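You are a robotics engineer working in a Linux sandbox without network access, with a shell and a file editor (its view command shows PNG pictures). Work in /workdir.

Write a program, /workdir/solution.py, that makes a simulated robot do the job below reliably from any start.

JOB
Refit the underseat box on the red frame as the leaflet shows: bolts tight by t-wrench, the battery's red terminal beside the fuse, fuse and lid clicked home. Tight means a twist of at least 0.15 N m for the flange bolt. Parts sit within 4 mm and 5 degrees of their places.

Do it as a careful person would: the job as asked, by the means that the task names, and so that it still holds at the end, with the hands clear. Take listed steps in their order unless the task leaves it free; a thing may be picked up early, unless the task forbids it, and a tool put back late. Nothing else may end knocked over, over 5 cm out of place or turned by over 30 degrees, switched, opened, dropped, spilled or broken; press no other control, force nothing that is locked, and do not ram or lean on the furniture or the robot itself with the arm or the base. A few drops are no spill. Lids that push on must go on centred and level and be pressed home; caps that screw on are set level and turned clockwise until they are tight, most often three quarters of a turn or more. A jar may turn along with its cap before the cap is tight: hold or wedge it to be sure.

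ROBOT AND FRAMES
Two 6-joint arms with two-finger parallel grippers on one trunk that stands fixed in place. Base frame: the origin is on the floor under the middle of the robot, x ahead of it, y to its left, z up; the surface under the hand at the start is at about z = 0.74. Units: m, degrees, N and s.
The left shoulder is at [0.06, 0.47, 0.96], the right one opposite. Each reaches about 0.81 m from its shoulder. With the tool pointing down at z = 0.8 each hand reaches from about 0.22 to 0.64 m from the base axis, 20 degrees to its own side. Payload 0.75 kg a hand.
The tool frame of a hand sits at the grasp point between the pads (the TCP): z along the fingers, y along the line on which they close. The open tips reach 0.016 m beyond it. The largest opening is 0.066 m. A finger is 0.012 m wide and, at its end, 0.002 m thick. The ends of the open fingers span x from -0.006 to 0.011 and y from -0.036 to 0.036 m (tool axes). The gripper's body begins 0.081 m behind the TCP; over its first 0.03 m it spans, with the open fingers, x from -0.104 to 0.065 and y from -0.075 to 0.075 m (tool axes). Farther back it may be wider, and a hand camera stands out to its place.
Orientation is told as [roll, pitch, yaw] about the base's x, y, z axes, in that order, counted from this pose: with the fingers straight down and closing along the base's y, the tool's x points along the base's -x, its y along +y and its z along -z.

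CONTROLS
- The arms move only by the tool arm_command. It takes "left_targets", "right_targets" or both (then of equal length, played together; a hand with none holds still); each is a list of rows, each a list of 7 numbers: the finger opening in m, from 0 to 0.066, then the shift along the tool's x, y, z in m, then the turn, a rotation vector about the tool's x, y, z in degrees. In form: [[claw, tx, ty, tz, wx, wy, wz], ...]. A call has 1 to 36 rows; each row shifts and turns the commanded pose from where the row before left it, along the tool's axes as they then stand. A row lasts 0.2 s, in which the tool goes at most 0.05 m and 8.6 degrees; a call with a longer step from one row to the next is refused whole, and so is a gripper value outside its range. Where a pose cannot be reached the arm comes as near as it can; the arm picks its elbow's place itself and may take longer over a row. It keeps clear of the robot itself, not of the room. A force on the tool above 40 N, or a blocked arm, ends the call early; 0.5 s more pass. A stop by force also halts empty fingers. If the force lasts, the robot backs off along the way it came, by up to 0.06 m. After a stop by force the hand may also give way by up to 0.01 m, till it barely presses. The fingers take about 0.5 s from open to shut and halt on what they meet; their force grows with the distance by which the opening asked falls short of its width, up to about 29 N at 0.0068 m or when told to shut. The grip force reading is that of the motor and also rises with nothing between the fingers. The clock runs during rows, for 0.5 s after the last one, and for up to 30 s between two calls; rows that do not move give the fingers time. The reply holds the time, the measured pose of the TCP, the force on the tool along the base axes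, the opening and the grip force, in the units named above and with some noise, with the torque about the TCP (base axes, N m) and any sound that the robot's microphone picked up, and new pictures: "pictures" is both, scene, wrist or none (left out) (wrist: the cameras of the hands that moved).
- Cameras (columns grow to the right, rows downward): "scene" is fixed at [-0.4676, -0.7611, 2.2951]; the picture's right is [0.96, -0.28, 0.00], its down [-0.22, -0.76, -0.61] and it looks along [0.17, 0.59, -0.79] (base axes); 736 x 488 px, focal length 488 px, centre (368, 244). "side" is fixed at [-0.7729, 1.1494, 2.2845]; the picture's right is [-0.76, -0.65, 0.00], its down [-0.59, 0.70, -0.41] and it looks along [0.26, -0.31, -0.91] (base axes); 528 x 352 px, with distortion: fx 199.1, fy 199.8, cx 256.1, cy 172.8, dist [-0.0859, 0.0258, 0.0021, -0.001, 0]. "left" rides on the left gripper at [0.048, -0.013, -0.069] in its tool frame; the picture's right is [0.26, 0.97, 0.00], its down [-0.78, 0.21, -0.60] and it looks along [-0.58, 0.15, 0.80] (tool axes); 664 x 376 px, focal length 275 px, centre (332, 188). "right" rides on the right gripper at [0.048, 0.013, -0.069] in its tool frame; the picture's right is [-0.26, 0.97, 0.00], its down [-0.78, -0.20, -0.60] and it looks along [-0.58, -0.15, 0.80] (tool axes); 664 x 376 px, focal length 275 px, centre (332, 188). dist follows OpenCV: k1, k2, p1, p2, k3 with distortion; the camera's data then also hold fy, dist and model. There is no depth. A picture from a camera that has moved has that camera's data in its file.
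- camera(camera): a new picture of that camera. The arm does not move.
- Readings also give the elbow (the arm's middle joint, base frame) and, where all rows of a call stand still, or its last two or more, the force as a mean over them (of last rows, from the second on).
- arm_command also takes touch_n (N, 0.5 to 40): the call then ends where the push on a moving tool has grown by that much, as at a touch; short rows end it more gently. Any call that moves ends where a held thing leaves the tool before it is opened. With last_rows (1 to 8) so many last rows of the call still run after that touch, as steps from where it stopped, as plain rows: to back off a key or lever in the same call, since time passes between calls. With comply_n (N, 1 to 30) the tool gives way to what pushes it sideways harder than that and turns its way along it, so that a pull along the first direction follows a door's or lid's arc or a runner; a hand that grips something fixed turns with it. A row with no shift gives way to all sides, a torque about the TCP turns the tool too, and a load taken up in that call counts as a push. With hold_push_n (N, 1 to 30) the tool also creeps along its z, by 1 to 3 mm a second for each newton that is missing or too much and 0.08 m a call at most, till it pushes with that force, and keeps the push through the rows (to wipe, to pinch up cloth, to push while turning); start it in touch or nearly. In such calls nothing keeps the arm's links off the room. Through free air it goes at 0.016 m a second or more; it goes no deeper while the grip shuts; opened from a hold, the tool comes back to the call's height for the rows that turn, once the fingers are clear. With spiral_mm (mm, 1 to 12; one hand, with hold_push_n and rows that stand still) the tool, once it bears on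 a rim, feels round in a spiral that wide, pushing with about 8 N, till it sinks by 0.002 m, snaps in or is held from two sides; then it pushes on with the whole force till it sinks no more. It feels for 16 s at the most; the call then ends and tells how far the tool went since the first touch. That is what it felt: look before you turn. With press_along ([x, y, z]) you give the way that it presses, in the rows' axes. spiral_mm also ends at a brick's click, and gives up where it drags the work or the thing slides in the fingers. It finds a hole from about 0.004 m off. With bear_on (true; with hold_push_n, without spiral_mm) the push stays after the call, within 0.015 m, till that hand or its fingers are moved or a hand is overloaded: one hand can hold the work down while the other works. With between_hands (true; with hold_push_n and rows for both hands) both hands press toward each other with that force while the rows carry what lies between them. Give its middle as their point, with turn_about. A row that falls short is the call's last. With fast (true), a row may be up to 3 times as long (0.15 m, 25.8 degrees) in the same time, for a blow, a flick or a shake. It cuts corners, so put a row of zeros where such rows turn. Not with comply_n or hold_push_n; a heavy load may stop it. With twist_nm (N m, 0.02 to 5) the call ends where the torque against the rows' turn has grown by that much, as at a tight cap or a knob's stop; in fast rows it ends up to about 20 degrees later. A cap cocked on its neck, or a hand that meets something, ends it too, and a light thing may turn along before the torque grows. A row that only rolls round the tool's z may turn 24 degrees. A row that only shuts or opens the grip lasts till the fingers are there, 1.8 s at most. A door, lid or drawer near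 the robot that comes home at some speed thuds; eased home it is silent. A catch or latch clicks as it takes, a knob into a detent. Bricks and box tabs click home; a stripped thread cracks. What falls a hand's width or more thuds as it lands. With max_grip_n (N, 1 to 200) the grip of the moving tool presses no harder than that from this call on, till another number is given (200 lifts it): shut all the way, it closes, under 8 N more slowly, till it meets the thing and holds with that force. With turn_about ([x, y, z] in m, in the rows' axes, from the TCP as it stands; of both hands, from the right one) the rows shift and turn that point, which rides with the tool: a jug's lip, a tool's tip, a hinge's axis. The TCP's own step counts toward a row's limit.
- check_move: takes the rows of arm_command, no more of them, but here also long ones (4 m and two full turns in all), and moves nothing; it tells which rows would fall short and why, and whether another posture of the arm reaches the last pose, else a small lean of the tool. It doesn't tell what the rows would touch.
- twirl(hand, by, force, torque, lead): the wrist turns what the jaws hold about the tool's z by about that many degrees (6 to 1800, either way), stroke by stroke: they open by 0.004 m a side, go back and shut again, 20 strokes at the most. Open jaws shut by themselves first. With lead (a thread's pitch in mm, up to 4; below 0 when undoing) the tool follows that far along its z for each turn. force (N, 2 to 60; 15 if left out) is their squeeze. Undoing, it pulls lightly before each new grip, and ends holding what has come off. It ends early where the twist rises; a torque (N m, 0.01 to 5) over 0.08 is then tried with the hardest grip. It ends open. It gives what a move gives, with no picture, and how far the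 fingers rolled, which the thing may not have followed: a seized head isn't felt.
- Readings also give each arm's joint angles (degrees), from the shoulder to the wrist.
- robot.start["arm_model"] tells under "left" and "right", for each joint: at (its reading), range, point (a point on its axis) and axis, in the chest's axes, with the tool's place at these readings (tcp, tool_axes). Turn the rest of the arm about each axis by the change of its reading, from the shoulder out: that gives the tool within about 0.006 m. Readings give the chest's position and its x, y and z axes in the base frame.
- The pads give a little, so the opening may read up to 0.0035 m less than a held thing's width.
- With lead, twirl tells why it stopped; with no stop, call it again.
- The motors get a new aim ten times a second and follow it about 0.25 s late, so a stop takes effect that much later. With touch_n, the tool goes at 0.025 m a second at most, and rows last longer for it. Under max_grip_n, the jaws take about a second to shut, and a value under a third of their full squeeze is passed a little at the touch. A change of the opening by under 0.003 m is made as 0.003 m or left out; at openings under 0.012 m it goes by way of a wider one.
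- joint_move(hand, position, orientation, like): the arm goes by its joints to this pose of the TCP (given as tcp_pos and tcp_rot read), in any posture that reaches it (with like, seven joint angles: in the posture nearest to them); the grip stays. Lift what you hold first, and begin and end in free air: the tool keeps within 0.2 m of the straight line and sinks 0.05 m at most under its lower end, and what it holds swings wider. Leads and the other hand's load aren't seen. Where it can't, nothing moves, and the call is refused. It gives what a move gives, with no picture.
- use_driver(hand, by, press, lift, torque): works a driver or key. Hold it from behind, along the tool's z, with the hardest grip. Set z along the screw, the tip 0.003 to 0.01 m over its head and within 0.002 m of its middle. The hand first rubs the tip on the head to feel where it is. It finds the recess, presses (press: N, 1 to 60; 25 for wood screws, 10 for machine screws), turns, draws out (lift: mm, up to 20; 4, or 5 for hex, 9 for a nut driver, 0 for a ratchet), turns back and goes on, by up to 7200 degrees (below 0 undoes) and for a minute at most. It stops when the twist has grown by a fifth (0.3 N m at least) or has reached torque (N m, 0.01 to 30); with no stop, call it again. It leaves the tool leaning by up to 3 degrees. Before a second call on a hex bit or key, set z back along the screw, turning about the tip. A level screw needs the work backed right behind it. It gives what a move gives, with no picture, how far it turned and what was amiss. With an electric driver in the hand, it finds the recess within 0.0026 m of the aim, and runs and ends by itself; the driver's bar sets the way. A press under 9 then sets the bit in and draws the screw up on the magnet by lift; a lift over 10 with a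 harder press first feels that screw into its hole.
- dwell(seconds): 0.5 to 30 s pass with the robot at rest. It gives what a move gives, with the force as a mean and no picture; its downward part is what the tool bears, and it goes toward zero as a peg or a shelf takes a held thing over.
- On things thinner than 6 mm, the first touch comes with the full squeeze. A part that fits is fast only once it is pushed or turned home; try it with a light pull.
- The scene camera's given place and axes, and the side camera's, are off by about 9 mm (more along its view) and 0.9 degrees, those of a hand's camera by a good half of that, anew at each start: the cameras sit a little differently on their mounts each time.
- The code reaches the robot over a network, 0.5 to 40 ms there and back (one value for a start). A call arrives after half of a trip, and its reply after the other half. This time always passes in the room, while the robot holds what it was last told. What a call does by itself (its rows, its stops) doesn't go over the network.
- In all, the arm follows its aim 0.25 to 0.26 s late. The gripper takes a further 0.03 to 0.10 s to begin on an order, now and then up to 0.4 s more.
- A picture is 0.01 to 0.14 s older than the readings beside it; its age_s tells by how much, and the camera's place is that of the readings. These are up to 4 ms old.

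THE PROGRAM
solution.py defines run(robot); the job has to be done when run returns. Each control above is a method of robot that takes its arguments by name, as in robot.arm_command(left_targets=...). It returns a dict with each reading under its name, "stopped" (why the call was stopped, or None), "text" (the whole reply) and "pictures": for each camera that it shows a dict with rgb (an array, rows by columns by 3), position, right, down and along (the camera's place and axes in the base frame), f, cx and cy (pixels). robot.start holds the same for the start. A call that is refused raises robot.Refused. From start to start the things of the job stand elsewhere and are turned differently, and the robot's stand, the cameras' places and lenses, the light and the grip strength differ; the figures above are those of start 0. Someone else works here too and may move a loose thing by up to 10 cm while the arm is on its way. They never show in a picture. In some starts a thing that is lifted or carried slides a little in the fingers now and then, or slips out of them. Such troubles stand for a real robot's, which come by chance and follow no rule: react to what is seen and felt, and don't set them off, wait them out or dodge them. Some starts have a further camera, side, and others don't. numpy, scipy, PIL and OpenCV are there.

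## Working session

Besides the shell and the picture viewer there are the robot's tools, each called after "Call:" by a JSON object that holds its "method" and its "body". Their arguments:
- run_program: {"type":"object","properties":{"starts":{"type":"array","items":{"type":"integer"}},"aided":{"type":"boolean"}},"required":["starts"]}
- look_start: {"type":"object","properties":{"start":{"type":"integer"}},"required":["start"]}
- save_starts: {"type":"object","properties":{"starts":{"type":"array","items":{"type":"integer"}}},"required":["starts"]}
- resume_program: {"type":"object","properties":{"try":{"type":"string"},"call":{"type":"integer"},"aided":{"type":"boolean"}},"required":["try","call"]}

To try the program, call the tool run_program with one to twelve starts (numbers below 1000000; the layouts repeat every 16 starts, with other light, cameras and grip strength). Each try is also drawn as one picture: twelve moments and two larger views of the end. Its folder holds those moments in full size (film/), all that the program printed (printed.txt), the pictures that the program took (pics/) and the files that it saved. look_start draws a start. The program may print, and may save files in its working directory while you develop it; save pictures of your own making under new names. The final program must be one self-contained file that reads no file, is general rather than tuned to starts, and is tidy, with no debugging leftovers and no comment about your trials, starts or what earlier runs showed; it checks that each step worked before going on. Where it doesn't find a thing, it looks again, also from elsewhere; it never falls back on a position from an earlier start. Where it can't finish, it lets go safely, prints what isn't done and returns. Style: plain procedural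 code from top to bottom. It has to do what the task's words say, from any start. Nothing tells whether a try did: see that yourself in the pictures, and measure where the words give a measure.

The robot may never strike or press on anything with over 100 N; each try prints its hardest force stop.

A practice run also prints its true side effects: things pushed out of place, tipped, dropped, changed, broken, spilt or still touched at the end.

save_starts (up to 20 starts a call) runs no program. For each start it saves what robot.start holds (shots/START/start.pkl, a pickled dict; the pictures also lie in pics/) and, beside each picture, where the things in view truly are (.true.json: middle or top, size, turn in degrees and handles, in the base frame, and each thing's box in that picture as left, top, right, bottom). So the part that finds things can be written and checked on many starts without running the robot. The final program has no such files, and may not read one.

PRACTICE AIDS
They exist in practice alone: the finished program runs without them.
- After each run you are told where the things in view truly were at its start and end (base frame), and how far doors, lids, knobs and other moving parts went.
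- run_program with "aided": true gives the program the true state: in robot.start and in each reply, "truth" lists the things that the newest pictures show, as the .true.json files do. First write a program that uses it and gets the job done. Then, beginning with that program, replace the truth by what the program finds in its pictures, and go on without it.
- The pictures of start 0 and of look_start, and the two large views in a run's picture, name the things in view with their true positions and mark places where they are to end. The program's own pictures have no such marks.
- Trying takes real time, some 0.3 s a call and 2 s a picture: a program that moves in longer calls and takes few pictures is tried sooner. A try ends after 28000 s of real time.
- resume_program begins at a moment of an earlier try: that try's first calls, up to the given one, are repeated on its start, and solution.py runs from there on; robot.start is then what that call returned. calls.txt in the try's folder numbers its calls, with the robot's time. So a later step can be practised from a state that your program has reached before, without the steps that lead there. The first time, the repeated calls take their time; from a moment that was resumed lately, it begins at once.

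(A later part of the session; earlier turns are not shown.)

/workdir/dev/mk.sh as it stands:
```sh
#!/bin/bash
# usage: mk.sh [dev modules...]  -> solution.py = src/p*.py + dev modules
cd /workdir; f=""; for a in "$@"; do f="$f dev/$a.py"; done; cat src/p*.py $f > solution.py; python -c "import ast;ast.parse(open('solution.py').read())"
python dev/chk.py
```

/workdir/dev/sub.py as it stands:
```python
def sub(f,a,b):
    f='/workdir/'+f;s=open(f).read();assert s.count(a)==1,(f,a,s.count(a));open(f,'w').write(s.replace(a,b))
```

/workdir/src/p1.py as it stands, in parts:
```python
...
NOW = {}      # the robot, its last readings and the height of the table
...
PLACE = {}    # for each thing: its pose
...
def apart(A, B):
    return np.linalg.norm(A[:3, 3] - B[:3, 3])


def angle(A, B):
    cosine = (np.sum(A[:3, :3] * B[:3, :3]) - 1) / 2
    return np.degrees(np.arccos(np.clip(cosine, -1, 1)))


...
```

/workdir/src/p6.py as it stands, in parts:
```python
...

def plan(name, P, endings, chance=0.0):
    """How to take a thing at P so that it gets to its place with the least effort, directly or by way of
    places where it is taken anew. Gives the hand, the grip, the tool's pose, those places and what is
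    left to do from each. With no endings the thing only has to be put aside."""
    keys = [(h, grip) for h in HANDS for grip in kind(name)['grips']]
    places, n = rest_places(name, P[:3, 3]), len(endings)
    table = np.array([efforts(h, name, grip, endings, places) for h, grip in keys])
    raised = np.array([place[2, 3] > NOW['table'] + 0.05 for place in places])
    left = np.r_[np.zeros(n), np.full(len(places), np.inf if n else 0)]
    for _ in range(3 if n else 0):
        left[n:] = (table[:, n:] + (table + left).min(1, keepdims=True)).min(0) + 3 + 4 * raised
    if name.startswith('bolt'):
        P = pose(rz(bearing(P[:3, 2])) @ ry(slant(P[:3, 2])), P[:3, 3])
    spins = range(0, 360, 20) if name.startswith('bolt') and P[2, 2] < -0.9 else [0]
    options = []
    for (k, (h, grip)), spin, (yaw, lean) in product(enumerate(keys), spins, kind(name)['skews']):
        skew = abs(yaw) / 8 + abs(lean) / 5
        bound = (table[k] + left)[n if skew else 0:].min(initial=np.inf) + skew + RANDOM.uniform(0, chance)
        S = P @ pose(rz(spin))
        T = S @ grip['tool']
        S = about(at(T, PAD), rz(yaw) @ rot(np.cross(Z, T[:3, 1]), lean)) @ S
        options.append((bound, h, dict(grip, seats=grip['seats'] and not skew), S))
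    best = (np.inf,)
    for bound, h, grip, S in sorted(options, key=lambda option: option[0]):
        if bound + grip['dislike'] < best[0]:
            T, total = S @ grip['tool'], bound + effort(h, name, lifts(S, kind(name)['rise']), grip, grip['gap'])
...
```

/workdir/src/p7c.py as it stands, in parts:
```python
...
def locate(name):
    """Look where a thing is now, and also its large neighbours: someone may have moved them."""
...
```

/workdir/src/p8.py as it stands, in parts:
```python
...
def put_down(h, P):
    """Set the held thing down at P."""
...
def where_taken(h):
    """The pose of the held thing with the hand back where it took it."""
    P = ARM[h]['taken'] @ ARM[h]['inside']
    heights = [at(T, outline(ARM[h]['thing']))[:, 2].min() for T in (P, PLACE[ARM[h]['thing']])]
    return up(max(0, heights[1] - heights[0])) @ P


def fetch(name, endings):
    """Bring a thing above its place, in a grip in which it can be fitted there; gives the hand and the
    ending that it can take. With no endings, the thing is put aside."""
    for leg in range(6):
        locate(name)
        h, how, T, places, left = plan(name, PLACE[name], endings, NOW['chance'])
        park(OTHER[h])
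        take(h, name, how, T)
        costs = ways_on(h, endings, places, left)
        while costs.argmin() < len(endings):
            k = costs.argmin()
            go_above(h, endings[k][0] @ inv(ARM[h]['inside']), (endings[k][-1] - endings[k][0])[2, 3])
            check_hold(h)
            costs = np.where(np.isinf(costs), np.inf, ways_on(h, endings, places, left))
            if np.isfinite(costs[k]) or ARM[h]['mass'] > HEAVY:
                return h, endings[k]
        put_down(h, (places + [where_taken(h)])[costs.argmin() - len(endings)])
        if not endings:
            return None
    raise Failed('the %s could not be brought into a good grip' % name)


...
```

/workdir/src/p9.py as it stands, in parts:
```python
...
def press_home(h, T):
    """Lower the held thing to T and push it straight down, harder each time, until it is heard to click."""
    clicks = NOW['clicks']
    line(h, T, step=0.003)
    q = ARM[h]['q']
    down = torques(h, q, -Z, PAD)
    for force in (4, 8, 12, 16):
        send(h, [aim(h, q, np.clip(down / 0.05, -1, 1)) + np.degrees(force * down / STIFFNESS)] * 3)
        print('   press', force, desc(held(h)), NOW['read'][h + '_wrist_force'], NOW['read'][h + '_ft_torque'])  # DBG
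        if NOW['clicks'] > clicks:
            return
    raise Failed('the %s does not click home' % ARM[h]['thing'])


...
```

```bash
cd /workdir; grep -n "== step\|Trouble\|put down\|   pre \|   hold" runs/067_start36/debug.txt | cut -c1-210 | head -120
```

```text
1:== step 0 finding the things call 3 t 2.5 cpu 1 pics 0 13:46:44
14:== step 1 the box on the frame call 110 t 257.6 cpu 77 pics 50 13:52:51
18:   pre box right [ 672.7 -353.   834.1] tilt 149.7 az -10.6 yaw -0.7 [ 0.3 -1.8 -0. ] 0.67 | TRUE off [ 0.6 -2.4  1.4] yaw -178 tilt 0
22:   hold box [ -2.8 -10.4 -10.5] tilt 6.1 az 99.2 yaw 2.6 0.64 0.0039 tilt 7 | TRUE off [0.2 0.3 1.2] yaw -175 tilt 6
24:Trouble: there is no free way for the right arm
25:   put down box [ 404.9 -373.2  740. ] tilt 0.0 az 0.0 yaw 0.0
27:   pre box right [ 426.8 -477.4  834.6] tilt 159.6 az 161.3 yaw 175.7 [-0.2  1.6 -0.1] 0.58 | TRUE off [-0.4  1.4  1.1] yaw 0 tilt 0
30:   hold box [ -0.6 -11.1 -10.5] tilt 6.0 az 97.3 yaw 2.4 0.51 0.0039 tilt 7 | TRUE off [ 1.  -0.2  2.5] yaw 1 tilt 7
31:   hold box [ 10.1  -5.5 -11.6] tilt 7.5 az 143.4 yaw -0.4 0.46 0.0043 tilt 7 | TRUE off [-0.   0.6  5. ] yaw -91 tilt 6
34:   hold box [ 0.5  0.9 -2.1] tilt 0.4 az -121.7 yaw 0.0 0.47 0.0044 tilt 0 | TRUE off [-0.1 -0.3  2.9] yaw -90 tilt 1
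37:   hold box [ 0.2 -0.2  0.2] tilt 0.3 az -92.0 yaw 0.1 0.47 0.0044 tilt 1 | TRUE off [-0.2 -0.4  3.5] yaw -90 tilt 1
40:   hold box [-0.6  0.6 -0.4] tilt 0.1 az 35.2 yaw -0.1 0.44 0.0044 tilt 0 | TRUE off [-1.1  0.3  2.7] yaw -90 tilt 1
46:== step 2 lining up the box call 217 t 517.1 cpu 124 pics 81 13:55:49
50:== step 3 starting bolt 1 call 232 t 552.2 cpu 125 pics 87 13:56:00
55:   pre bolt 1 left [483.8 357.3 756.3] tilt 136.6 az 151.4 yaw -28.6 [ 0.2 -0.6 -0. ] 0.34 | TRUE off [-0.9  0.6 -0.2] yaw -93 tilt 106
58:   hold bolt 1 [-0.7 -0.2 -0.4] tilt 1.9 az 42.3 yaw -0.0 0.37 0.0126 tilt 108 | TRUE off [-1.1 -0.1 -0.2] yaw -92 tilt 106
59:   hold bolt 1 [ 0.5  0.2 -0.3] tilt 2.8 az -106.2 yaw -0.0 0.46 0.0126 tilt 2 | TRUE off [-0.6 -0.4 -0.8] yaw 135 tilt 2
64:== step 4 starting bolt 2 call 273 t 632.5 cpu 139 pics 101 13:57:04
69:   pre bolt 2 left [397.1 265.7 763.2] tilt 131.0 az -10.6 yaw 169.4 [ 1.5 -0.1 -0. ] 0.32 | TRUE off [ 0.5 -0.4 -0.8] yaw 166 tilt 107
72:   hold bolt 2 [ 0.  -0.2 -0.5] tilt 1.2 az 178.5 yaw 0.0 0.35 0.0125 tilt 103 | TRUE off [ 1.1  0.5 -1.1] yaw 165 tilt 107
73:   hold bolt 2 [-0.5  0.1 -0.3] tilt 4.7 az -14.1 yaw 0.1 0.47 0.0125 tilt 5 | TRUE off [ 0.  -0.8 -1.8] yaw 121 tilt 4
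78:== step 5 starting bolt 3 call 317 t 717.8 cpu 155 pics 117 13:58:10
81:   pre bolt 3 left [385.4 181.9 758.2] tilt 165.7 az -42.4 yaw 137.6 [ 0.1  0.  -0. ] 0.21 | TRUE off [-1.   0.3 -0. ] yaw 22 tilt 106
84:   put down bolt 3 [329.6 175.1 747.8] tilt 106.0 az -80.0 yaw 100.0
86:   pre bolt 3 left [331.4 166.1 757.1] tilt 166.3 az 100.7 yaw 100.7 [-0.1  0.1 -0.1] 0.21 | TRUE off [-0.4  0.3  0.2] yaw -16 tilt 106
89:   put down bolt 3 [329.6 175.1 747.8] tilt 106.0 az -80.0 yaw 100.0
91:   pre bolt 3 left [331.2 165.9 757.4] tilt 167.3 az 102.3 yaw 102.3 [-0.4  0.1 -0. ] 0.23 | TRUE off [-1.2 -0.1  0.3] yaw -13 tilt 106
94:   put down bolt 3 [329.6 175.1 747.8] tilt 106.0 az -80.0 yaw 100.0
96:   pre bolt 3 left [325.7 166.7 757.7] tilt 174.4 az 106.2 yaw 106.2 [ 0.6 -0.3  0. ] 0.2 | TRUE off [-0.9 -0.1 -0.3] yaw -124 tilt 100
99:   put down bolt 3 [329.6 175.1 747.8] tilt 106.0 az -80.0 yaw 100.0
101:   pre bolt 3 left [329.7 165.1 757.3] tilt 166.7 az 103.3 yaw 103.3 [-0.3 -0.2 -0. ] 0.22 | TRUE off [-0.7 -0.1  0.3] yaw -139 tilt 107
104:   put down bolt 3 [329.6 175.1 747.8] tilt 106.0 az -80.0 yaw 100.0
106:   pre bolt 3 left [331.9 167.6 757.5] tilt 169.1 az 101.9 yaw 101.9 [ 0.3 -0.4 -0. ] 0.23 | TRUE off [-0.6 -0.2  0.2] yaw -144 tilt 106
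109:   put down bolt 3 [329.6 175.1 747.8] tilt 106.0 az -80.0 yaw 100.0
111:Trouble: the bolt 3 could not be brought into a good grip
114:   pre bolt 3 right [330.8 164.7 756. ] tilt 131.9 az 98.3 yaw -81.7 [0.8 0.4 0. ] 0.37 | TRUE off [-0.   0.  -0.1] yaw -145 tilt 106
117:   hold bolt 3 [ 0.1  0.2 -0.5] tilt 1.1 az -66.8 yaw 0.0 0.41 0.0126 tilt 103 | TRUE off [ 0.4  0.6 -0.6] yaw -145 tilt 105
118:   hold bolt 3 [-0.2 -0.4 -0.1] tilt 2.2 az 59.2 yaw -0.0 0.47 0.0126 tilt 2 | TRUE off [-0.  -0.3 -0.7] yaw -165 tilt 3
123:== step 6 starting bolt 4 call 465 t 1051.1 cpu 246 pics 150 14:02:57
128:   pre bolt 4 left [486.8 247.9 758.4] tilt 173.4 az -35.8 yaw 144.2 [ 0.5 -0.3  0. ] 0.25 | TRUE off [ 0.1 -0.3 -0.1] yaw -37 tilt 100
131:   put down bolt 4 [330.1  26.8 747.8] tilt 106.0 az -100.0 yaw 80.0
133:   pre bolt 4 right [330.3  17.  756.2] tilt 133.0 az 78.8 yaw -101.2 [-0.3 -1.1 -0.1] 0.36 | TRUE off [-0.9 -1.5  0.1] yaw -39 tilt 107
136:   hold bolt 4 [ 0.6  0.1 -0.7] tilt 4.6 az -126.7 yaw -0.2 0.41 0.0126 tilt 104 | TRUE off [-0.2  0.6  0.7] yaw -34 tilt 102
137:   hold bolt 4 [ 0.8 -0.4 -0.3] tilt 1.9 az 84.1 yaw -0.0 0.44 0.0125 tilt 2 | TRUE off [ 0.5 -0.2  0.6] yaw -125 tilt 1
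142:== step 7 tightening bolt 1 call 527 t 1188.4 cpu 264 pics 167 14:04:05
202:== step 8 tightening bolt 2 call 695 t 1541.2 cpu 276 pics 205 14:07:02
264:== step 9 tightening bolt 3 call 877 t 1918.0 cpu 288 pics 245 14:09:53
330:== step 10 tightening bolt 4 call 1069 t 2316.4 cpu 302 pics 290 14:12:46
389:Trouble: the wrench seems to have slid in the fingers
429:== step 11 the wrench back in its stand call 1370 t 2880.8 cpu 328 pics 358 14:17:01
440:== step 12 the battery call 1411 t 2967.9 cpu 333 pics 371 14:17:41
444:   pre battery left [657.8 226.4 821.6] tilt 144.9 az 9.5 yaw -169.8 [-0.6 -0.2 -0.1] 0.48 | TRUE off [-1.2 -0.3 -3.6] yaw -80 tilt 0
448:   hold battery [-1.  -0.8  0.8] tilt 0.8 az 32.1 yaw 0.4 0.39 0.0388 tilt 0 | TRUE off [-1.5  1.  -3.1] yaw -80 tilt 0
449:   hold battery [0.8 0.6 0.2] tilt 0.5 az -135.5 yaw -0.5 0.4 0.0388 tilt 6 | TRUE off [-0.  -0.1 -2.7] yaw -91 tilt 6
454:== step 13 the fuse call 1461 t 3064.2 cpu 340 pics 385 14:18:22
457:   pre fuse left [349.1 -96.8 759.7] tilt 154.6 az -25.5 yaw 144.7 [-0.4 -0.2 -0.1] 0.44 | TRUE off [-0.9  0.3 -0.3] yaw -123 tilt 87
460:   put down fuse [326.8 -19.5 747. ] tilt 87.0 az 80.0 yaw 80.0
462:   pre fuse left [334.8  16.4 754.9] tilt 135.6 az -99.3 yaw -100.5 [ 0.5 -0.7 -0.1] 0.42 | TRUE off [-0.3 -0.2 -0.3] yaw -100 tilt 87
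465:   put down fuse [330.   -2.7 740. ] tilt 0.0 az 0.0 yaw -100.0
467:   pre fuse left [330.3  -0.5 779.4] tilt 160.2 az -94.3 yaw 80.1 [-0.1 -0.8  0. ] 0.41 | TRUE off [-0.3 -0.8 -0.8] yaw 81 tilt 0
470:   hold fuse [-1.7  0.2 -0.7] tilt 3.2 az -6.5 yaw 0.1 0.42 0.0209 tilt 3 | TRUE off [-0.6 -2.2 -1.5] yaw 81 tilt 0
471:   hold fuse [1.9 0.4 1. ] tilt 4.4 az -163.9 yaw -0.2 0.44 0.0209 tilt 4 | TRUE off [ 0.5 -1.  -0.6] yaw 89 tilt 3
477:== step 14 the lid call 1536 t 3241.4 cpu 362 pics 400 14:19:34
480:   pre lid left [623.  320.9 761. ] tilt 154.9 az -4.1 yaw -4.3 [ 0.2  0.6 -0.1] 0.42 | TRUE off [-0.7 -0.   0.2] yaw -94 tilt 0
483:   hold lid [ 0.2  0.  -0.8] tilt 1.0 az 64.9 yaw -0.3 0.47 0.011 tilt 1 | TRUE off [-0.9 -0.4 -0.5] yaw -94 tilt 0
484:   hold lid [ 0.1  0.1 -6.4] tilt 0.4 az 110.5 yaw 0.8 0.49 0.011 tilt 1 | TRUE off [-0.1 -0.2 -1.4] yaw -89 tilt 1
490:== step -1 end call 1575 t 3311.0 cpu 368 pics 408 14:20:01
```

```bash
cd /workdir; cat src/p9a.py
```

```text
# --------------------------------------------------------------- the wrench

SHAFT = 0.113, 0.0047                      # the height of the grip on the shaft, and the shaft's tool z in it
BAR = 0.1595, 0.022                        # the same for the grip along the bar
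HEAD = 0.0072                              # the height of the socket's mouth over a bolt's flange, on its head
TWISTS = 0.28, 0.4, 0.52                   # N m; a bolt is tight from 0.15 on, but rubbing also adds to the twist
UNLADEN = 'wrench', 'load', 'other arm'    # left out when the room round the wrench is judged


def beside(W, azimuth, height, depth):
    """The pose of a level tool that points along an azimuth and has the wrench at W between its fingers."""
    return W @ tool_on(pointing(azimuth - bearing(W[:3, 0]), 90), Z * height, np.array([PAD[0], 0, depth]))


def over(h, point, azimuth):
    """The tool's pose that holds the wrench upright on a point while it points along an azimuth."""
    T = inv(ARM[h]['inside'])
    return pose(rz(azimuth - bearing(T[:3, 2])), point) @ T


def sweep(h, point):
    """The lowest and the highest azimuth between which a hand can swing round the wrench on a point."""
    spans = [[]]
    for azimuth in bearing(point - SHOULDER[h]) + np.arange(-87, 88, 3):
        qs = [posture(h, beside(shift(point), azimuth, *where), 4) for where in (SHAFT, BAR)]
        if all(q is not None and q[4] < -12 and clearance(h, q, 0.066, (*UNLADEN, 'shoulder')) > 0.004 for q in qs):
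            spans[-1].append(azimuth)
        else:
            spans.append([])
    span = max(spans, key=len)
    if len(span) < 22:
        raise Failed('the %s hand has no room to turn the wrench' % h)
    return span[0], span[-1]


def swing(h, point, azimuth, gap=None, **options):
    """Turn the tool about the upright line through a point until it points along an azimuth."""
    T = goal(h)
    by = wrap(azimuth - bearing(T[:3, 2]))
    qs = trace(h, ARM[h]['q'], [about(point, rz(turn)) @ T for turn in np.linspace(0, by, int(abs(by) / 6) + 2)[1:]])
    if qs is None:
        raise Failed('the %s hand cannot swing the wrench' % h)
    return follow(h, qs, gap, **options)


def evidence(views, W, solids, drops=(0,), blur=0, parts=(STEM, HANDLE)):
    """How much the views bear out some parts of the wrench, if it is lower than W by each of `drops` (mm)."""
    changes, stem = -np.outer(drops, [*W[:3, 2], 0, 0, 0]), [block(W, (-6.5, 6.5), (-6.5, 6.5), (0, 154))]
    found = [edge_scores(views, part, W, changes, blur, [*solids, *stem * (part is HANDLE)]) for part in parts]
    return sum((scores - 0.05) * weight for scores, weight in found)


def fit_wrench(views, W, spread, solids, drops, pivot):
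    """The wrench's likely poses near W, or lower by one of `drops` (mm), with their scores. Its bar may be
    turned any way unless `spread` leaves no doubt of that."""
    W = refine(views, STEM, W, np.multiply(spread, [1, 1, 0, 1, 1, 0]), (3, 2, 1), solids, pivot=pivot)[0]
    yaws = np.arange(-90, 90, 4) if spread[5] else [0]
    table = np.float32([evidence(views, W @ pose(rz(yaw)), solids, drops, 2) for yaw in yaws])
    table -= np.add.outer(0.05 * np.abs(yaws), 0.15 * np.abs(drops))
    return [refine(views, WRENCH, W @ pose(rz(yaws[i]), -drops[j] * MM * Z), np.multiply(spread, 0.7),
                   (2, 1, 1, 0, 0), solids, pivot=pivot) for i, j in peaks(table - table.min() + 1, 5)[:3]]


def see_wrench(views, W, spread, h=None):
    """The pose of the wrench that should be at W. It may lean on its foot, or have swung and slid in a hand."""
    if h:
        T = here(h)
        pivot, solids = at(T, [PAD[0], 0, SHAFT[1]]), finger_solids(T, opening(h))
        height, room = at(inv(W), pivot)[2], max(distances(W[None, :3, 3], ('wrench',))[0], 0)
        rise, fall = max(height - 0.07, 0.003) if spread[5] else 0.003, max(min(BAR[0] - height, room + 0.003), 0)
        drops = 1.5 * np.arange(-int(rise / 0.0015), int(fall / 0.0015) + 1)
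        moved = [shift(depth * MM * T[:3, 2]) @ about(pivot, rot(T[:3, 1], swing)) @ W
                 for swing in range(-40, 41, 2) for depth in (-3, 0, 3)]
    else:
        pivot, solids, drops = W[:3, 3], (), 1.5 * np.arange(-2 * spread[2], 2 * spread[2] + 1)
        moved = [about(pivot, rot(lean, 1)) @ W for lean in lattice((-8, 8), (-8, 8), (0, 0), 1.6) / MM]
    parts = (STEM, HANDLE) if h else (STEM,)
    table = np.array([evidence(views, P, solids, drops, 2, parts) - 0.15 * np.abs(drops) for P in moved])
    guesses, fits = [(W, drops)], []
    for i in np.argsort(-table.max(1)):
        if all(angle(moved[i], other) > 2.5 for other, _ in guesses[1:]):
            drop = drops[table[i].argmax()]
            guesses.append((moved[i] @ up(-drop * MM), drops - drop))
    for some in (guesses[:2], guesses[2:8]):
        fits += [fit for P, lower in some for fit in fit_wrench(views, P, spread, solids, lower, pivot)]
        seen, score = max(fits, key=lambda fit: evidence(views, fit[0], solids)[0]
                          - 0.05 * angle(fit[0], W) - 250 * apart(fit[0], W))
        print('   wrench', desc(seen), round(score, 2), NOW['is']('wrench', seen))  # DBG
        if score > 0.33 and np.linalg.norm(seen[:3, 2] - W[:3, 2]) < 0.05:
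            break
    if score < 0.25:
        raise Failed('the wrench is not seen')
    return seen


def check_wrench(h, views, turn):
    """See how the wrench sits in a hand, with its own camera and some views by the other hand."""
    if not 0.004 < opening(h) < 0.012:
        raise Failed('the wrench is not in the hand')
    carry(h, 'wrench', inv(here(h)) @ see_wrench([snap(h), *views], held(h), [1.5, 1.5, 2, 1.5, 1.5, turn], h))


def check_socket(h):
    """See how the wrench hangs in a hand while the other one watches the socket. That one view leaves its
    height in doubt, which therefore stays as it was known."""
    view, before = snap(OTHER[h]), grip_height(h)
    check_wrench(h, [dict(view, camera=NOW['watch'] @ view['camera'])], 0)
    if abs(grip_height(h) - before) > 0.008:
        raise Failed('the wrench seems to have slid in the fingers')
    carry(h, 'wrench', ARM[h]['inside'] @ up(grip_height(h) - before))


def grip_height(h):
    return at(inv(ARM[h]['inside']), PAD)[2]


def swung(h):
    return abs(ARM[h]['inside'][2, 2]) > 0.22


def watch_bar(h):
    """Have the other hand look down on the wrench in a hand."""
    views = look(at(held(h), 0.13 * Z), 0.25, 2, (), (25, 62), OTHER[h])
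    if views:
        check_wrench(h, views, 4)
    park(OTHER[h])


def watch_socket(h, W, name):
    """Have the other hand watch the socket go down to W and onto a thing, which shows by how much that
    hand's camera is off."""
    WORLD['wrench'] = [part for turn in range(-30, 31, 10) for part in wrench_blocks(W @ pose(rz(turn), 0.005 * Z))]
    views = look(middle(name) + 0.04 * Z, 0.17, 1, ('wrench',), (50, 90), OTHER[h])
    del WORLD['wrench']
    if not views:
        raise Failed('the %s hand cannot watch the wrench' % OTHER[h])
    P, score = refine(views, kind(name)['model'], PLACE[name], [0.8, 0.8, 0.8, 0, 0, 1], (1, 1, 0, 0, 0))
    print('   watch', ((P - PLACE[name])[:3, 3] * 1000).round(1), round(score, 2), [np.linalg.norm(v['camera'][:3, 3] - middle(name)).round(3) for v in views])  # DBG
    NOW['watch'] = shift((PLACE[name] - P)[:3, 3] * (score > 0.15))
    check_socket(h)


def grasp_shaft(h):
    """Shut the fingers, which are round the shaft, on the wrench."""
    if not 0.004 < grip(h, 0) < 0.012:
        raise Failed('the fingers missed the wrench')
    I = inv(here(h)) @ PLACE['wrench']
    shaft = at(I, at(inv(I), PAD) * Z)
    carry(h, 'wrench', shift(-shaft[1] * Y) @ about(shaft, rz(wrap(180 - bearing(I[:3, 2])))) @ I)


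def reach_wrench(h, azimuth, height=SHAFT[0]):
    """Come to the upright wrench from the side, and take it by its shaft."""
    T = beside(PLACE['wrench'], azimuth, height, SHAFT[1])
    travel(h, solve(h, T @ up(-0.06), posture(h, T), 1.5), 0.066)
    put('wrench', see_wrench([snap(h)], PLACE['wrench'], [1, 1, 1, 0.5, 0.5, 0]))
    T = beside(PLACE['wrench'], azimuth, height, SHAFT[1])
    line(h, T, 0.026, step=0.008)
    learn(h)
    settle(h, T, tolerance=0.001, lever=0.05, tries=4)
    grasp_shaft(h)


def leave_wrench(h):
    """Open the fingers and back away from the upright wrench."""
    put('wrench', held(h))
    hold(h)
    follow(h, [joints(h)], 0.026)
    line(h, goal(h) @ up(-0.06), step=0.01)


def best_azimuth(h, point, height=SHAFT[0]):
    """The azimuth from which a hand best comes to the wrench on a point and lifts it, in sight of the other."""
    def cost(azimuth):
        T = beside(shift(point), azimuth, height, SHAFT[1])
        q = posture(h, T, 6)
        way = q is not None and trace(h, q, [T @ up(-0.03), T @ up(-0.06), T @ up(-0.03), *lifts(T, 0.125)])
        if not way:
            return np.inf
        bent = -np.array(way)[:, 4]
        awkward = abs(azimuth - radial) + 0.3 * SIDE[h] * azimuth + 3 * max(0, 30 - bent[0]) + 5 * max(0, bent.max() - 98)
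        return awkward - 5000 * min(least_room(h, way, 0.066, UNLADEN), 0.02)

    radial = bearing(point - SHOULDER[h])
    return min(radial + np.arange(-100, 101, 5), key=cost)


def pass_wrench(g):
    """Give the wrench from a hand to the other, which takes it beside the first one's fingers."""
    h, point = OTHER[g], np.array([0.36, 0, PLACE['box'][2, 3] + 0.18])
    travel(g, posture(g, over(g, point, -65 * SIDE[g])))
    watch_bar(g)
    put('wrench', held(g))
    height = grip_height(g)
    reach_wrench(h, -65 * SIDE[h], height - 0.032 if height > 0.092 else max(SHAFT[0], height + 0.032))
    leave_wrench(g)
    del WORLD['wrench']
    park(g)


def wrench_stands():
    """Tell if the wrench is seen to stand where it was left."""
    for attempt in range(2 if PLACE['wrench'][2, 2] > 0.8 else 0):
        views = look(middle('wrench'), 0.22, 3, ('wrench',), (20, 70))
        try:
            put('wrench', see_wrench(views, PLACE['wrench'], [1.5, 1.5, 4, 1, 1, 4]))
        except Failed:
            continue
        if apart(PLACE['stand'], PLACE['wrench']) < 0.02:
            put('stand', refine(views, STAND, PLACE['stand'], [1.5, 1.5, 0.5, 0, 0, 1], solids=WORLD['wrench'])[0])
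            print('   stand', desc(PLACE['stand']))  # DBG
        return True
    return False


def pick_up_wrench():
    """Take the wrench from where it has fallen, and have the other hand take it square."""
    if PLACE['wrench'][2, 2] > 0.8:
        seek('wrench')
    locate('wrench')
    put('wrench', PLACE['wrench'] @ pose(rz(180 * (PLACE['wrench'][2, 1] < 0))))
    h, how, T, _, _ = plan('wrench', PLACE['wrench'], [], NOW['chance'])
    park(OTHER[h])
    take(h, 'wrench', how, T)
    pass_wrench(h)


def get_wrench(h):
    """Have the wrench square in a hand: from where it is, and by way of the other hand if need be."""
    if not holder('wrench') and wrench_stands():
        point = PLACE['wrench'][:3, 3]
        g = 'left' if point[1] > 0 else 'right'
        reach_wrench(g, best_azimuth(g, point))
        line(g, up(0.1) @ goal(g), step=0.008)
    if not holder('wrench'):
        pick_up_wrench()
    if holder('wrench') == h and swung(h):
        pass_wrench(h)
    if holder('wrench') != h:
        pass_wrench(OTHER[h])


def hover(h, point, azimuth, height):
    """Bring the wrench above a point, and see that it is still square in the hand."""
    go_above(h, over(h, point, azimuth), height)
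    watch_bar(h)
    if swung(h):
        raise Failed('the wrench has swung in the fingers')
    return over(h, point, azimuth) @ ARM[h]['inside']


def feel_head(h, W):
    """Lower the wrench toward W, where it is turned so that the socket cannot go on the bolt. The touch on the
    head tells how far the wrench reaches down from the hand."""
    T = W @ inv(ARM[h]['inside'])
    line(h, up(0.016) @ T, step=0.008)
    learn(h)
    settle(h, up(0.015) @ T, ARM[h]['inside'][:3, 3], 0.001, 0.03, 3)
    for height in np.arange(0.001, -0.012, -0.003):
        line(h, up(height) @ T, step=0.003)
        above = held(h)[2, 3] - W[2, 3]
        print('   feel', round(height * 1000), desc(inv(W) @ held(h)), NOW['spy'](h))  # DBG
        if above > height + 0.0045:
            carry(h, 'wrench', ARM[h]['inside'] @ up(HEAD - above))
            return line(h, up(above + 0.008) @ T, step=0.004)
    raise Failed('the socket does not meet the bolt')


def engage(h, name, azimuth):
    """Set the socket on the head of a bolt, flats to flats, with the hand within 30 degrees of an azimuth."""
    point = at(PLACE[name], 0.0015 * Z)
    W = hover(h, point, azimuth, 0.075)
    turn = wrap(bearing(PLACE[name][:3, 0]) - bearing(W[:3, 0]), 60)
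    feel_head(h, W @ pose(rz(turn - np.copysign(30, turn))))
    W = W @ pose(rz(turn))
    line(h, up(0.03) @ W @ inv(ARM[h]['inside']), step=0.01)
    watch_socket(h, W, name)
    enter(h, W, HEAD, 0.009, 0.0013, 0.03, check_socket, (8, -8, 19, -19))
    put('wrench', pose(rz(bearing(held(h)[:3, 0])), point))
    hold(h)
    follow(h, [joints(h)], 0.026)
    park(OTHER[h])
    line(h, beside(PLACE['wrench'], bearing(goal(h)[:3, 2]), *SHAFT))
    see_bar(h, name)


def see_bar(h, name, azimuth=None):
    """Open the hand wide and note how the wrench and the bolt under it are turned, if need be as also seen
    from another azimuth. Gives the bar's bearing."""
    grip(h, 0.066)
    views = [snap(h)]
    if azimuth is not None:
        swing(h, PLACE['wrench'][:3, 3], azimuth)
        views.append(snap(h))
    yaw = bearing(see_wrench(views, PLACE['wrench'], [1, 1, 1, 1, 1, 3])[:3, 0])
    put('wrench', pose(rz(yaw), PLACE['wrench'][:3, 3]))
    put(name, pose(rz(yaw + 5), PLACE[name][:3, 3]))
    return yaw


def clockwise(before, after):
    """How far the bar has been turned between two of its bearings."""
    return (before - after + 25) % 180 - 25


def run_down(h, name, low, high):
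    """Spin the wrench by its shaft, stroke by stroke, until it slips in the fingers."""
    point = PLACE['wrench'][:3, 3]
    for stroke in range(int(3000 / (high - low))):
        before = bearing(PLACE['wrench'][:3, 0])
        swing(h, point, high, 0.026)
        learn(h)
        grip(h, 0)
        swing(h, point, low)
        gap = opening(h)  # DBG
        short = clockwise(before, see_bar(h, name)) < 0.75 * (high - low)
        print('   stroke', stroke, round(clockwise(before, bearing(PLACE['wrench'][:3, 0]))), round(high - low), gap)  # DBG
        if short and clockwise(before, see_bar(h, name, low + 50)) < 0.75 * (high - low):
            return
    raise Failed('the bolt does not seat')


def pull_bar(h, name, azimuth, low, twist):
    """Take the wrench along its bar and turn it toward `low`. Tells if the twist came to be enough, and how
    far the wrench has turned."""
    point = PLACE['wrench'][:3, 3]
    T = beside(PLACE['wrench'], azimuth, *BAR)
    swing(h, point, azimuth, 0.066)
    line(h, up(SHAFT[0] - BAR[0]) @ T)
    line(h, T, step=0.01)
    learn(h)
    settle(h, T, tolerance=0.001, lever=0.05, tries=3)
    if not 0.006 < grip(h, 0) < 0.012:
        raise Failed('the fingers missed the bar')
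    ran = swing(h, point, low, twist_nm=twist)
    print('   pulled', ran, round(azimuth - bearing(here(h)[:3, 2])), round(azimuth - low), opening(h), NOW['read'][h + '_ft_torque'])  # DBG
    follow(h, [joints(h)], 0.066)
    line(h, beside(PLACE['wrench'], bearing(goal(h)[:3, 2]), SHAFT[0], BAR[1]), step=0.01)
    line(h, beside(PLACE['wrench'], bearing(goal(h)[:3, 2]), *SHAFT))
    return not ran, clockwise(azimuth, see_bar(h, name, azimuth))


def lift_wrench(h, azimuth):
    """Take the wrench by its shaft and lift it off the bolt. Where the socket binds, take it anew."""
    W = PLACE['wrench']
    for aside in (0, 5, -5, 10, -10):
        swing(h, W[:3, 3], azimuth + aside, 0.026)
        learn(h)
        settle(h, beside(W, azimuth + aside, *SHAFT), tolerance=0.001, lever=0.05, tries=3)
        grasp_shaft(h)
        T = goal(h)
        line(h, up(0.025) @ T, step=0.004)
        print('   lifted', desc(inv(T) @ here(h)))  # DBG
        if here(h)[2, 3] > T[2, 3] + 0.012:
            return line(h, up(0.075) @ T, step=0.005)
        line(h, T, step=0.005)
        put('wrench', W)
        hold(h)
        follow(h, [joints(h)], 0.026)
    raise Failed('the wrench binds on the bolt')


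def tighten(n):
    """Run the n-th bolt down with the wrench, and tighten it by the bar."""
    name = BOLTS[n]
    h = 'left' if PLACE[name][1, 3] > PLACE['box'][1, 3] else 'right'
    get_wrench(h)
    place = PLACE[name][:2, 3]
    seated = np.r_[place, hole('box', n, COLLAR_TOP)[2]]
    low, high = sweep(h, seated)
    centre = (low + high) / 2
    print('   sweep', low, high)  # DBG
    engage(h, name, centre)
    stops, turned = 0, 0
    for attempt in range(10):
        if not attempt or turned > 70:
            run_down(h, name, max(low, centre - 57), min(high, centre + 57))
            turned = 0
        put('wrench', pose(PLACE['wrench'][:3, :3], seated + 0.0015 * Z))
        put(name, pose(PLACE[name][:3, :3], seated))
        azimuth = low + (bearing(PLACE['wrench'][:3, 0]) - low) % 180
        if not low + 40 < azimuth < high:
            turn = -60 if azimuth - 60 > low + 40 and azimuth - 60 < high else 60
            lift_wrench(h, centre - turn / 2)
            engage(h, name, centre + turn / 2)
            continue
        stopped, more = pull_bar(h, name, azimuth, max(low, azimuth - 55), TWISTS[stops])
        stops, turned = stops + stopped, turned + more
        print('   tight?', stops, round(turned))  # DBG
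        if stopped and (turned > 20 or stops == len(TWISTS)):
            return lift_wrench(h, centre)
    raise Failed('the %s does not get tight' % name)


def return_wrench():
    h = 'left' if PLACE['stand'][1, 3] > 0 else 'right'
    get_wrench(h)
    point = at(PLACE['stand'], STAND_FLOOR * MM * Z)
    W = hover(h, point, best_azimuth(h, point, grip_height(h)), 0.115)
    line(h, up(0.07) @ W @ inv(ARM[h]['inside']), step=0.01)
    watch_socket(h, up(0.04) @ W, 'stand')
    T = enter(h, W, (STAND_TOP - STAND_FLOOR) * MM, 0.008, 0.0016, 0.1, check_socket)
    line(h, up(0.001) @ T, step=0.006)
    print('   in stand', desc(inv(W) @ held(h)), NOW['spy'](h))  # DBG
    leave_wrench(h)
    if see_wrench([snap(h)], W, [1, 1, 2, 1.5, 1.5, 3])[2, 3] > point[2] + 0.01:
        raise Failed('the wrench does not stand in its stand')
```

```bash
cd /workdir; cat > tmp/ed.py <<'E'
exec(open('/workdir/dev/sub.py').read())
sub('src/p6.py','''def plan(name, P, endings, chance=0.0):
    """How to take a thing at P so that it gets to its place with the least effort, directly or by way of
    places where it is taken anew. Gives the hand, the grip, the tool's pose, those places and what is
    left to do from each. With no endings the thing only has to be put aside."""''','''def plan(name, P, endings, used=()):
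    """How to take a thing at P so that it gets to its place with the least effort, directly or by way of
    places where it is taken anew, if possible not those `used` before. Gives the hand, the grip, the tool's
    pose, those places and what is left to do from each. With no endings the thing only has to be put aside."""''')
sub('src/p6.py','''    raised = np.array([place[2, 3] > NOW['table'] + 0.05 for place in places])
''','''    detour = [3 + 4 * (place[2, 3] > NOW['table'] + 0.05)
              + sum(1 + 6 * (apart(place, U) < 0.01 and angle(place, U) < 10) for U in used) for place in places]
''')
sub('src/p6.py','.min(0) + 3 + 4 * raised','.min(0) + detour')
sub('src/p6.py','RANDOM.uniform(0, chance)',"RANDOM.uniform(0, NOW['chance'])")
sub('src/p8.py','''    for leg in range(6):
        locate(name)
        h, how, T, places, left = plan(name, PLACE[name], endings, NOW['chance'])''','''    used = []
    while len(used) < 6:
        locate(name)
        h, how, T, places, left = plan(name, PLACE[name], endings, used)''')
sub('src/p8.py','''        put_down(h, (places + [where_taken(h)])[costs.argmin() - len(endings)])
''','''        used.append((places + [where_taken(h)])[costs.argmin() - len(endings)])
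        put_down(h, used[-1])
''')
sub('src/p9a.py',"plan('wrench', PLACE['wrench'], [], NOW['chance'])","plan('wrench', PLACE['wrench'], [])")
sub('src/p9.py','for force in (4, 8, 12, 16):','for force in (4, 7, 10, 12):')
E
python tmp/ed.py; grep -n "plan(" src/*.py tmp/j5.py; cp -r src tmp/bak/src_1530; dev/mk.sh dbg stop
```

```text
src/p6.py:175:def plan(name, P, endings, used=()):
src/p8.py:161:        h, how, T, places, left = plan(name, PLACE[name], endings, used)
src/p9a.py:224:    h, how, T, _, _ = plan('wrench', PLACE['wrench'], [])
tmp/j5.py:27:        h,how,T,places,left=plan(name,P,endings)
```

Call:
{"method": "run_program", "body": {"starts": [38,39,40,41,42,43,44,45], "aided": true}}

```text
start 38: the program ran to its end; ended at 3107 s after 1478 calls; force stops 1, the hardest at 40 N; side effects: none; picture: runs/069_start38/film.png
truly, at the start (base frame, m): underseat box middle [0.495, -0.44, 0.795], turned 26.0 degrees; slim battery middle [0.634, 0.254, 0.787], turned -92.0 degrees; flange bolt middle [0.433, 0.433, 0.755], turned -62.0 degrees; flange bolt middle [0.388, 0.273, 0.749], turned 158.0 degrees; flange bolt middle [0.482, 0.328, 0.747], turned 84.0 degrees; flange bolt middle [0.487, 0.235, 0.747], turned -132.0 degrees; fuse block middle [0.501, 0.393, 0.748], turned -92.0 degrees; battery lid middle [0.625, 0.407, 0.749], turned 93.0 degrees; short t-wrench middle [0.445, 0.49, 0.83], turned 0.0 degrees
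truly, at the end (base frame, m): underseat box middle [0.545, 0.0, 0.809], turned -90.0 degrees; slim battery middle [0.546, 0.113, 0.805], turned -90.0 degrees; flange bolt middle [0.495, 0.182, 0.863], turned 59.0 degrees; flange bolt middle [0.46, -0.182, 0.863], turned 3.0 degrees; fuse block middle [0.493, 0.071, 0.833], turned 89.0 degrees; battery lid middle [0.545, 0.107, 0.864], turned -90.0 degrees; lid middle [0.293, -0.711, 1.121], turned 177.0 degrees; spray can middle [0.293, -0.711, 1.037], turned 177.0 degrees; motor oil bottle middle [0.144, -0.705, 1.059], turned -180.0 degrees; lid middle [0.144, -0.705, 1.163], turned -180.0 degrees; short t-wrench middle [0.444, 0.49, 0.83], turned 94.0 degrees; coolant bottle middle [0.433, -0.706, 1.059], turned 176.0 degrees; lid middle [0.433, -0.706, 1.163], turned 176.0 degrees; motor oil bottle middle [0.006, -0.705, 1.059], turned 177.0 degrees; lid middle [0.006, -0.705, 1.163], turned 177.0 degrees
Done.
RESULT t 3107.2 cpu 302 calls 1478 pics 381 troubles ['the left arm was stopped in row 2 (left hand): the force on the tool p']

start 39: the program ran to its end; ended at 2929 s after 1386 calls; force stops 0; side effects: none; picture: runs/069_start39/film.png
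truly, at the start (base frame, m): underseat box middle [0.606, -0.415, 0.795], turned -7.0 degrees; slim battery middle [0.605, 0.231, 0.787], turned -91.0 degrees; flange bolt middle [0.369, 0.386, 0.755], turned 167.0 degrees; flange bolt middle [0.322, 0.339, 0.747], turned 51.0 degrees; flange bolt middle [0.431, 0.241, 0.747], turned 139.0 degrees; flange bolt middle [0.523, 0.297, 0.747], turned 129.0 degrees; fuse block middle [0.424, 0.314, 0.753], turned 0.0 degrees; battery lid middle [0.617, 0.357, 0.749], turned -1.0 degrees; short t-wrench middle [0.395, 0.44, 0.83], turned 0.0 degrees
truly, at the end (base frame, m): underseat box middle [0.496, -0.049, 0.809], turned -90.0 degrees; slim battery middle [0.497, 0.062, 0.805], turned -90.0 degrees; flange bolt middle [0.41, -0.232, 0.863], turned 37.0 degrees; battery lid middle [0.496, 0.058, 0.864], turned -90.0 degrees; short t-wrench middle [0.394, 0.44, 0.83], turned 83.0 degrees; lid middle [0.243, -0.761, 1.121], turned 177.0 degrees; spray can middle [0.243, -0.761, 1.037], turned 177.0 degrees; coolant bottle middle [0.382, -0.757, 1.059], turned 176.0 degrees; motor oil bottle middle [0.094, -0.755, 1.059], turned -180.0 degrees; motor oil bottle middle [-0.044, -0.755, 1.059], turned 177.0 degrees; lid middle [-0.044, -0.755, 1.163], turned 177.0 degrees
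Done.
RESULT t 2929.4 cpu 265 calls 1386 pics 367 troubles []

start 40: the program ran to its end; ended at 3337 s after 1610 calls; force stops 0; side effects: none; picture: runs/069_start40/film.png
truly, at the start (base frame, m): underseat box middle [0.5, -0.385, 0.795], turned -77.0 degrees; slim battery middle [0.521, 0.267, 0.787], turned -153.0 degrees; flange bolt middle [0.321, 0.404, 0.755], turned -114.0 degrees; flange bolt middle [0.414, 0.345, 0.747], turned 56.0 degrees; flange bolt middle [0.282, 0.334, 0.747], turned -127.0 degrees; flange bolt middle [0.274, 0.285, 0.747], turned 26.0 degrees; fuse block middle [0.419, 0.27, 0.748], turned 106.0 degrees; battery lid middle [0.545, 0.447, 0.749], turned 146.0 degrees; short t-wrench middle [0.345, 0.49, 0.83], turned 0.0 degrees
truly, at the end (base frame, m): underseat box middle [0.445, 0.0, 0.809], turned -90.0 degrees; slim battery middle [0.446, 0.112, 0.805], turned -90.0 degrees; flange bolt middle [0.36, -0.182, 0.863], turned 146.0 degrees; flange bolt middle [0.395, 0.182, 0.863], turned -38.0 degrees; battery lid middle [0.445, 0.107, 0.864], turned -90.0 degrees; short t-wrench middle [0.344, 0.49, 0.83], turned -100.0 degrees; coolant bottle middle [0.333, -0.707, 1.059], turned 176.0 degrees; lid middle [0.193, -0.711, 1.121], turned 177.0 degrees; spray can middle [0.193, -0.711, 1.037], turned 177.0 degrees; motor oil bottle middle [0.044, -0.705, 1.059], turned -180.0 degrees
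Done.
RESULT t 3336.7 cpu 354 calls 1610 pics 428 troubles ['the right arm was stopped in row 7 (right hand): the held thing left t', 'the left arm was stopped in row 6 (left hand): the held thing left the']

start 41: the program ran to its end; ended at 2483 s after 1235 calls; force stops 0; side effects: none; picture: runs/069_start41/film.png
truly, at the start (base frame, m): underseat box middle [0.579, -0.433, 0.795], turned -178.0 degrees; slim battery middle [0.536, 0.149, 0.787], turned -97.0 degrees; flange bolt middle [0.321, 0.325, 0.75], turned 29.0 degrees; flange bolt middle [0.331, 0.22, 0.746], turned -38.0 degrees; flange bolt middle [0.418, 0.211, 0.747], turned 86.0 degrees; fuse block middle [0.465, 0.394, 0.748], turned 80.0 degrees; battery lid middle [0.445, 0.286, 0.749], turned -90.0 degrees; short t-wrench middle [0.295, 0.39, 0.83], turned 0.0 degrees; leaflet middle [0.713, 0.119, 0.873], turned -90.0 degrees
truly, at the end (base frame, m): underseat box middle [0.395, -0.1, 0.809], turned -90.0 degrees; slim battery middle [0.536, 0.149, 0.787], turned -97.0 degrees; flange bolt middle [0.345, 0.082, 0.863], turned 144.0 degrees; flange bolt middle [0.445, 0.082, 0.863], turned -118.0 degrees; fuse block middle [0.465, 0.394, 0.748], turned 80.0 degrees; battery lid middle [0.445, 0.286, 0.749], turned -90.0 degrees; short t-wrench middle [0.294, 0.39, 0.83], turned 87.0 degrees; coolant bottle middle [0.282, -0.807, 1.059], turned 176.0 degrees; lid middle [0.143, -0.811, 1.121], turned 177.0 degrees; spray can middle [0.143, -0.811, 1.037], turned 177.0 degrees
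Not done: tightening bolt 3, tightening bolt 4, the wrench back in its stand, the battery, the fuse, the lid
RESULT t 2482.9 cpu 292 calls 1235 pics 343 troubles ['a straight move is out of reach of the right arm', 'a straight move is out of reach of the right arm', 'a straight move is out of reach of the right arm', 'a straight move is out of reach of the right arm', 'a straight move is out of reach of the right arm']

start 42: the program ran to its end; ended at 3435 s after 1717 calls; force stops 0; side effects: none; picture: runs/069_start42/film.png
truly, at the start (base frame, m): underseat box middle [0.521, -0.479, 0.795], turned -136.0 degrees; slim battery middle [0.514, 0.165, 0.787], turned -18.0 degrees; flange bolt middle [0.399, 0.213, 0.747], turned 168.0 degrees; flange bolt middle [0.363, 0.265, 0.755], turned -104.0 degrees; flange bolt middle [0.412, 0.188, 0.747], turned 164.0 degrees; flange bolt middle [0.298, 0.242, 0.749], turned 158.0 degrees; fuse block middle [0.405, 0.282, 0.748], turned -127.0 degrees; battery lid middle [0.56, 0.34, 0.749], turned 72.0 degrees; short t-wrench middle [0.345, 0.39, 0.83], turned 0.0 degrees
truly, at the end (base frame, m): underseat box middle [0.445, -0.1, 0.809], turned -90.0 degrees; slim battery middle [0.446, 0.012, 0.805], turned -90.0 degrees; flange bolt middle [0.36, -0.282, 0.863], turned 159.0 degrees; battery lid middle [0.445, 0.007, 0.864], turned -90.0 degrees; short t-wrench middle [0.345, 0.39, 0.83], turned 70.0 degrees; coolant bottle middle [0.332, -0.807, 1.059], turned 176.0 degrees; lid middle [0.332, -0.807, 1.163], turned 176.0 degrees; lid middle [0.193, -0.811, 1.121], turned 177.0 degrees; spray can middle [0.193, -0.811, 1.037], turned 177.0 degrees; motor oil bottle middle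 [0.044, -0.805, 1.059], turned -180.0 degrees
Done.
RESULT t 3434.7 cpu 357 calls 1717 pics 451 troubles ['the bolt 4 does not go in', 'the socket does not meet the bolt']

start 43: the program ran to its end; ended at 2942 s after 1422 calls; force stops 0; side effects: none; picture: runs/069_start43/film.png
truly, at the start (base frame, m): underseat box middle [0.427, -0.434, 0.795], turned 88.0 degrees; slim battery middle [0.636, 0.206, 0.787], turned 61.0 degrees; flange bolt middle [0.428, 0.347, 0.746], turned -48.0 degrees; flange bolt middle [0.361, 0.284, 0.755], turned -17.0 degrees; flange bolt middle [0.461, 0.221, 0.747], turned -127.0 degrees; flange bolt middle [0.46, 0.188, 0.747], turned 104.0 degrees; fuse block middle [0.307, 0.359, 0.748], turned -142.0 degrees; battery lid middle [0.583, 0.336, 0.749], turned -90.0 degrees; short t-wrench middle [0.395, 0.44, 0.83], turned 0.0 degrees
truly, at the end (base frame, m): underseat box middle [0.495, -0.05, 0.809], turned -90.0 degrees; slim battery middle [0.495, 0.063, 0.805], turned -90.0 degrees; flange bolt middle [0.41, -0.232, 0.863], turned -108.0 degrees; battery lid middle [0.495, 0.058, 0.864], turned -90.0 degrees; short t-wrench middle [0.394, 0.439, 0.83], turned 108.0 degrees; lid middle [0.243, -0.761, 1.121], turned 177.0 degrees; spray can middle [0.243, -0.761, 1.037], turned 177.0 degrees; coolant bottle middle [0.382, -0.757, 1.059], turned 176.0 degrees; lid middle [0.382, -0.757, 1.163], turned 176.0 degrees; motor oil bottle middle [0.094, -0.755, 1.059], turned -180.0 degrees; lid middle [0.094, -0.755, 1.163], turned -180.0 degrees; motor oil bottle middle [-0.044, -0.755, 1.059], turned 177.0 degrees; lid middle [-0.044, -0.755, 1.163], turned 177.0 degrees
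Done.
RESULT t 2941.6 cpu 282 calls 1422 pics 374 troubles []

start 44: the program ran to its end; ended at 3373 s after 1666 calls; force stops 0; side effects: none; picture: runs/069_start44/film.png
truly, at the start (base frame, m): underseat box middle [0.598, -0.35, 0.795], turned 161.0 degrees; slim battery middle [0.55, 0.326, 0.787], turned -111.0 degrees; flange bolt middle [0.457, 0.403, 0.755], turned 93.0 degrees; flange bolt middle [0.364, 0.358, 0.747], turned 162.0 degrees; flange bolt middle [0.394, 0.39, 0.747], turned -129.0 degrees; flange bolt middle [0.356, 0.311, 0.747], turned -118.0 degrees; fuse block middle [0.693, 0.316, 0.748], turned -48.0 degrees; battery lid middle [0.586, 0.446, 0.749], turned -92.0 degrees; short t-wrench middle [0.445, 0.54, 0.83], turned 0.0 degrees
truly, at the end (base frame, m): underseat box middle [0.544, 0.05, 0.809], turned -90.0 degrees; slim battery middle [0.544, 0.162, 0.805], turned -90.0 degrees; flange bolt middle [0.46, -0.132, 0.863], turned -37.0 degrees; battery lid middle [0.544, 0.157, 0.864], turned -90.0 degrees; spray can middle [0.293, -0.661, 1.037], turned 177.0 degrees; motor oil bottle middle [0.144, -0.655, 1.059], turned -180.0 degrees; coolant bottle middle [0.432, -0.657, 1.059], turned 176.0 degrees; lid middle [0.432, -0.657, 1.163], turned 176.0 degrees; short t-wrench middle [0.445, 0.54, 0.83], turned 128.0 degrees; motor oil bottle middle [0.006, -0.655, 1.059], turned 177.0 degrees
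Done.
RESULT t 3373.3 cpu 268 calls 1666 pics 428 troubles []

start 45: the program ran to its end; ended at 1380 s after 594 calls; force stops 0; side effects: none; picture: runs/069_start45/film.png
truly, at the start (base frame, m): underseat box middle [0.468, -0.344, 0.795], turned -19.0 degrees; slim battery middle [0.606, 0.329, 0.787], turned -71.0 degrees; flange bolt middle [0.403, 0.461, 0.755], turned 101.0 degrees; flange bolt middle [0.423, 0.368, 0.749], turned -1.0 degrees; flange bolt middle [0.493, 0.35, 0.747], turned -136.0 degrees; flange bolt middle [0.397, 0.283, 0.747], turned -118.0 degrees; fuse block middle [0.518, 0.188, 0.758], turned 119.0 degrees; battery lid middle [0.597, 0.517, 0.749], turned 160.0 degrees; short t-wrench middle [0.395, 0.54, 0.83], turned 0.0 degrees
truly, at the end (base frame, m): underseat box middle [0.495, 0.05, 0.809], turned -90.0 degrees; slim battery middle [0.606, 0.329, 0.787], turned -71.0 degrees; flange bolt middle [0.41, -0.132, 0.869], turned 157.0 degrees; fuse block middle [0.275, 0.158, 0.748], turned -118.0 degrees; battery lid middle [0.597, 0.517, 0.749], turned 160.0 degrees; lid middle [0.243, -0.661, 1.121], turned 177.0 degrees; spray can middle [0.243, -0.661, 1.037], turned 177.0 degrees; coolant bottle middle [0.382, -0.657, 1.059], turned 176.0 degrees; lid middle [0.382, -0.657, 1.163], turned 176.0 degrees; short t-wrench middle [0.395, 0.54, 0.83], turned 0.0 degrees; motor oil bottle middle [0.094, -0.655, 1.059], turned -180.0 degrees; motor oil bottle middle [-0.044, -0.655, 1.059], turned 177.0 degrees
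Not done: starting bolt 4, tightening bolt 1, tightening bolt 2, tightening bolt 3, tightening bolt 4, the wrench back in its stand, the battery, the fuse, the lid
RESULT t 1379.5 cpu 248 calls 594 pics 209 troubles ['no hand can bring the bolt 4 to its place', 'no hand can bring the bolt 4 to its place', 'no hand can bring the bolt 4 to its place', 'no hand can bring the bolt 4 to its place', 'no hand can bring the bolt 4 to its place']
```

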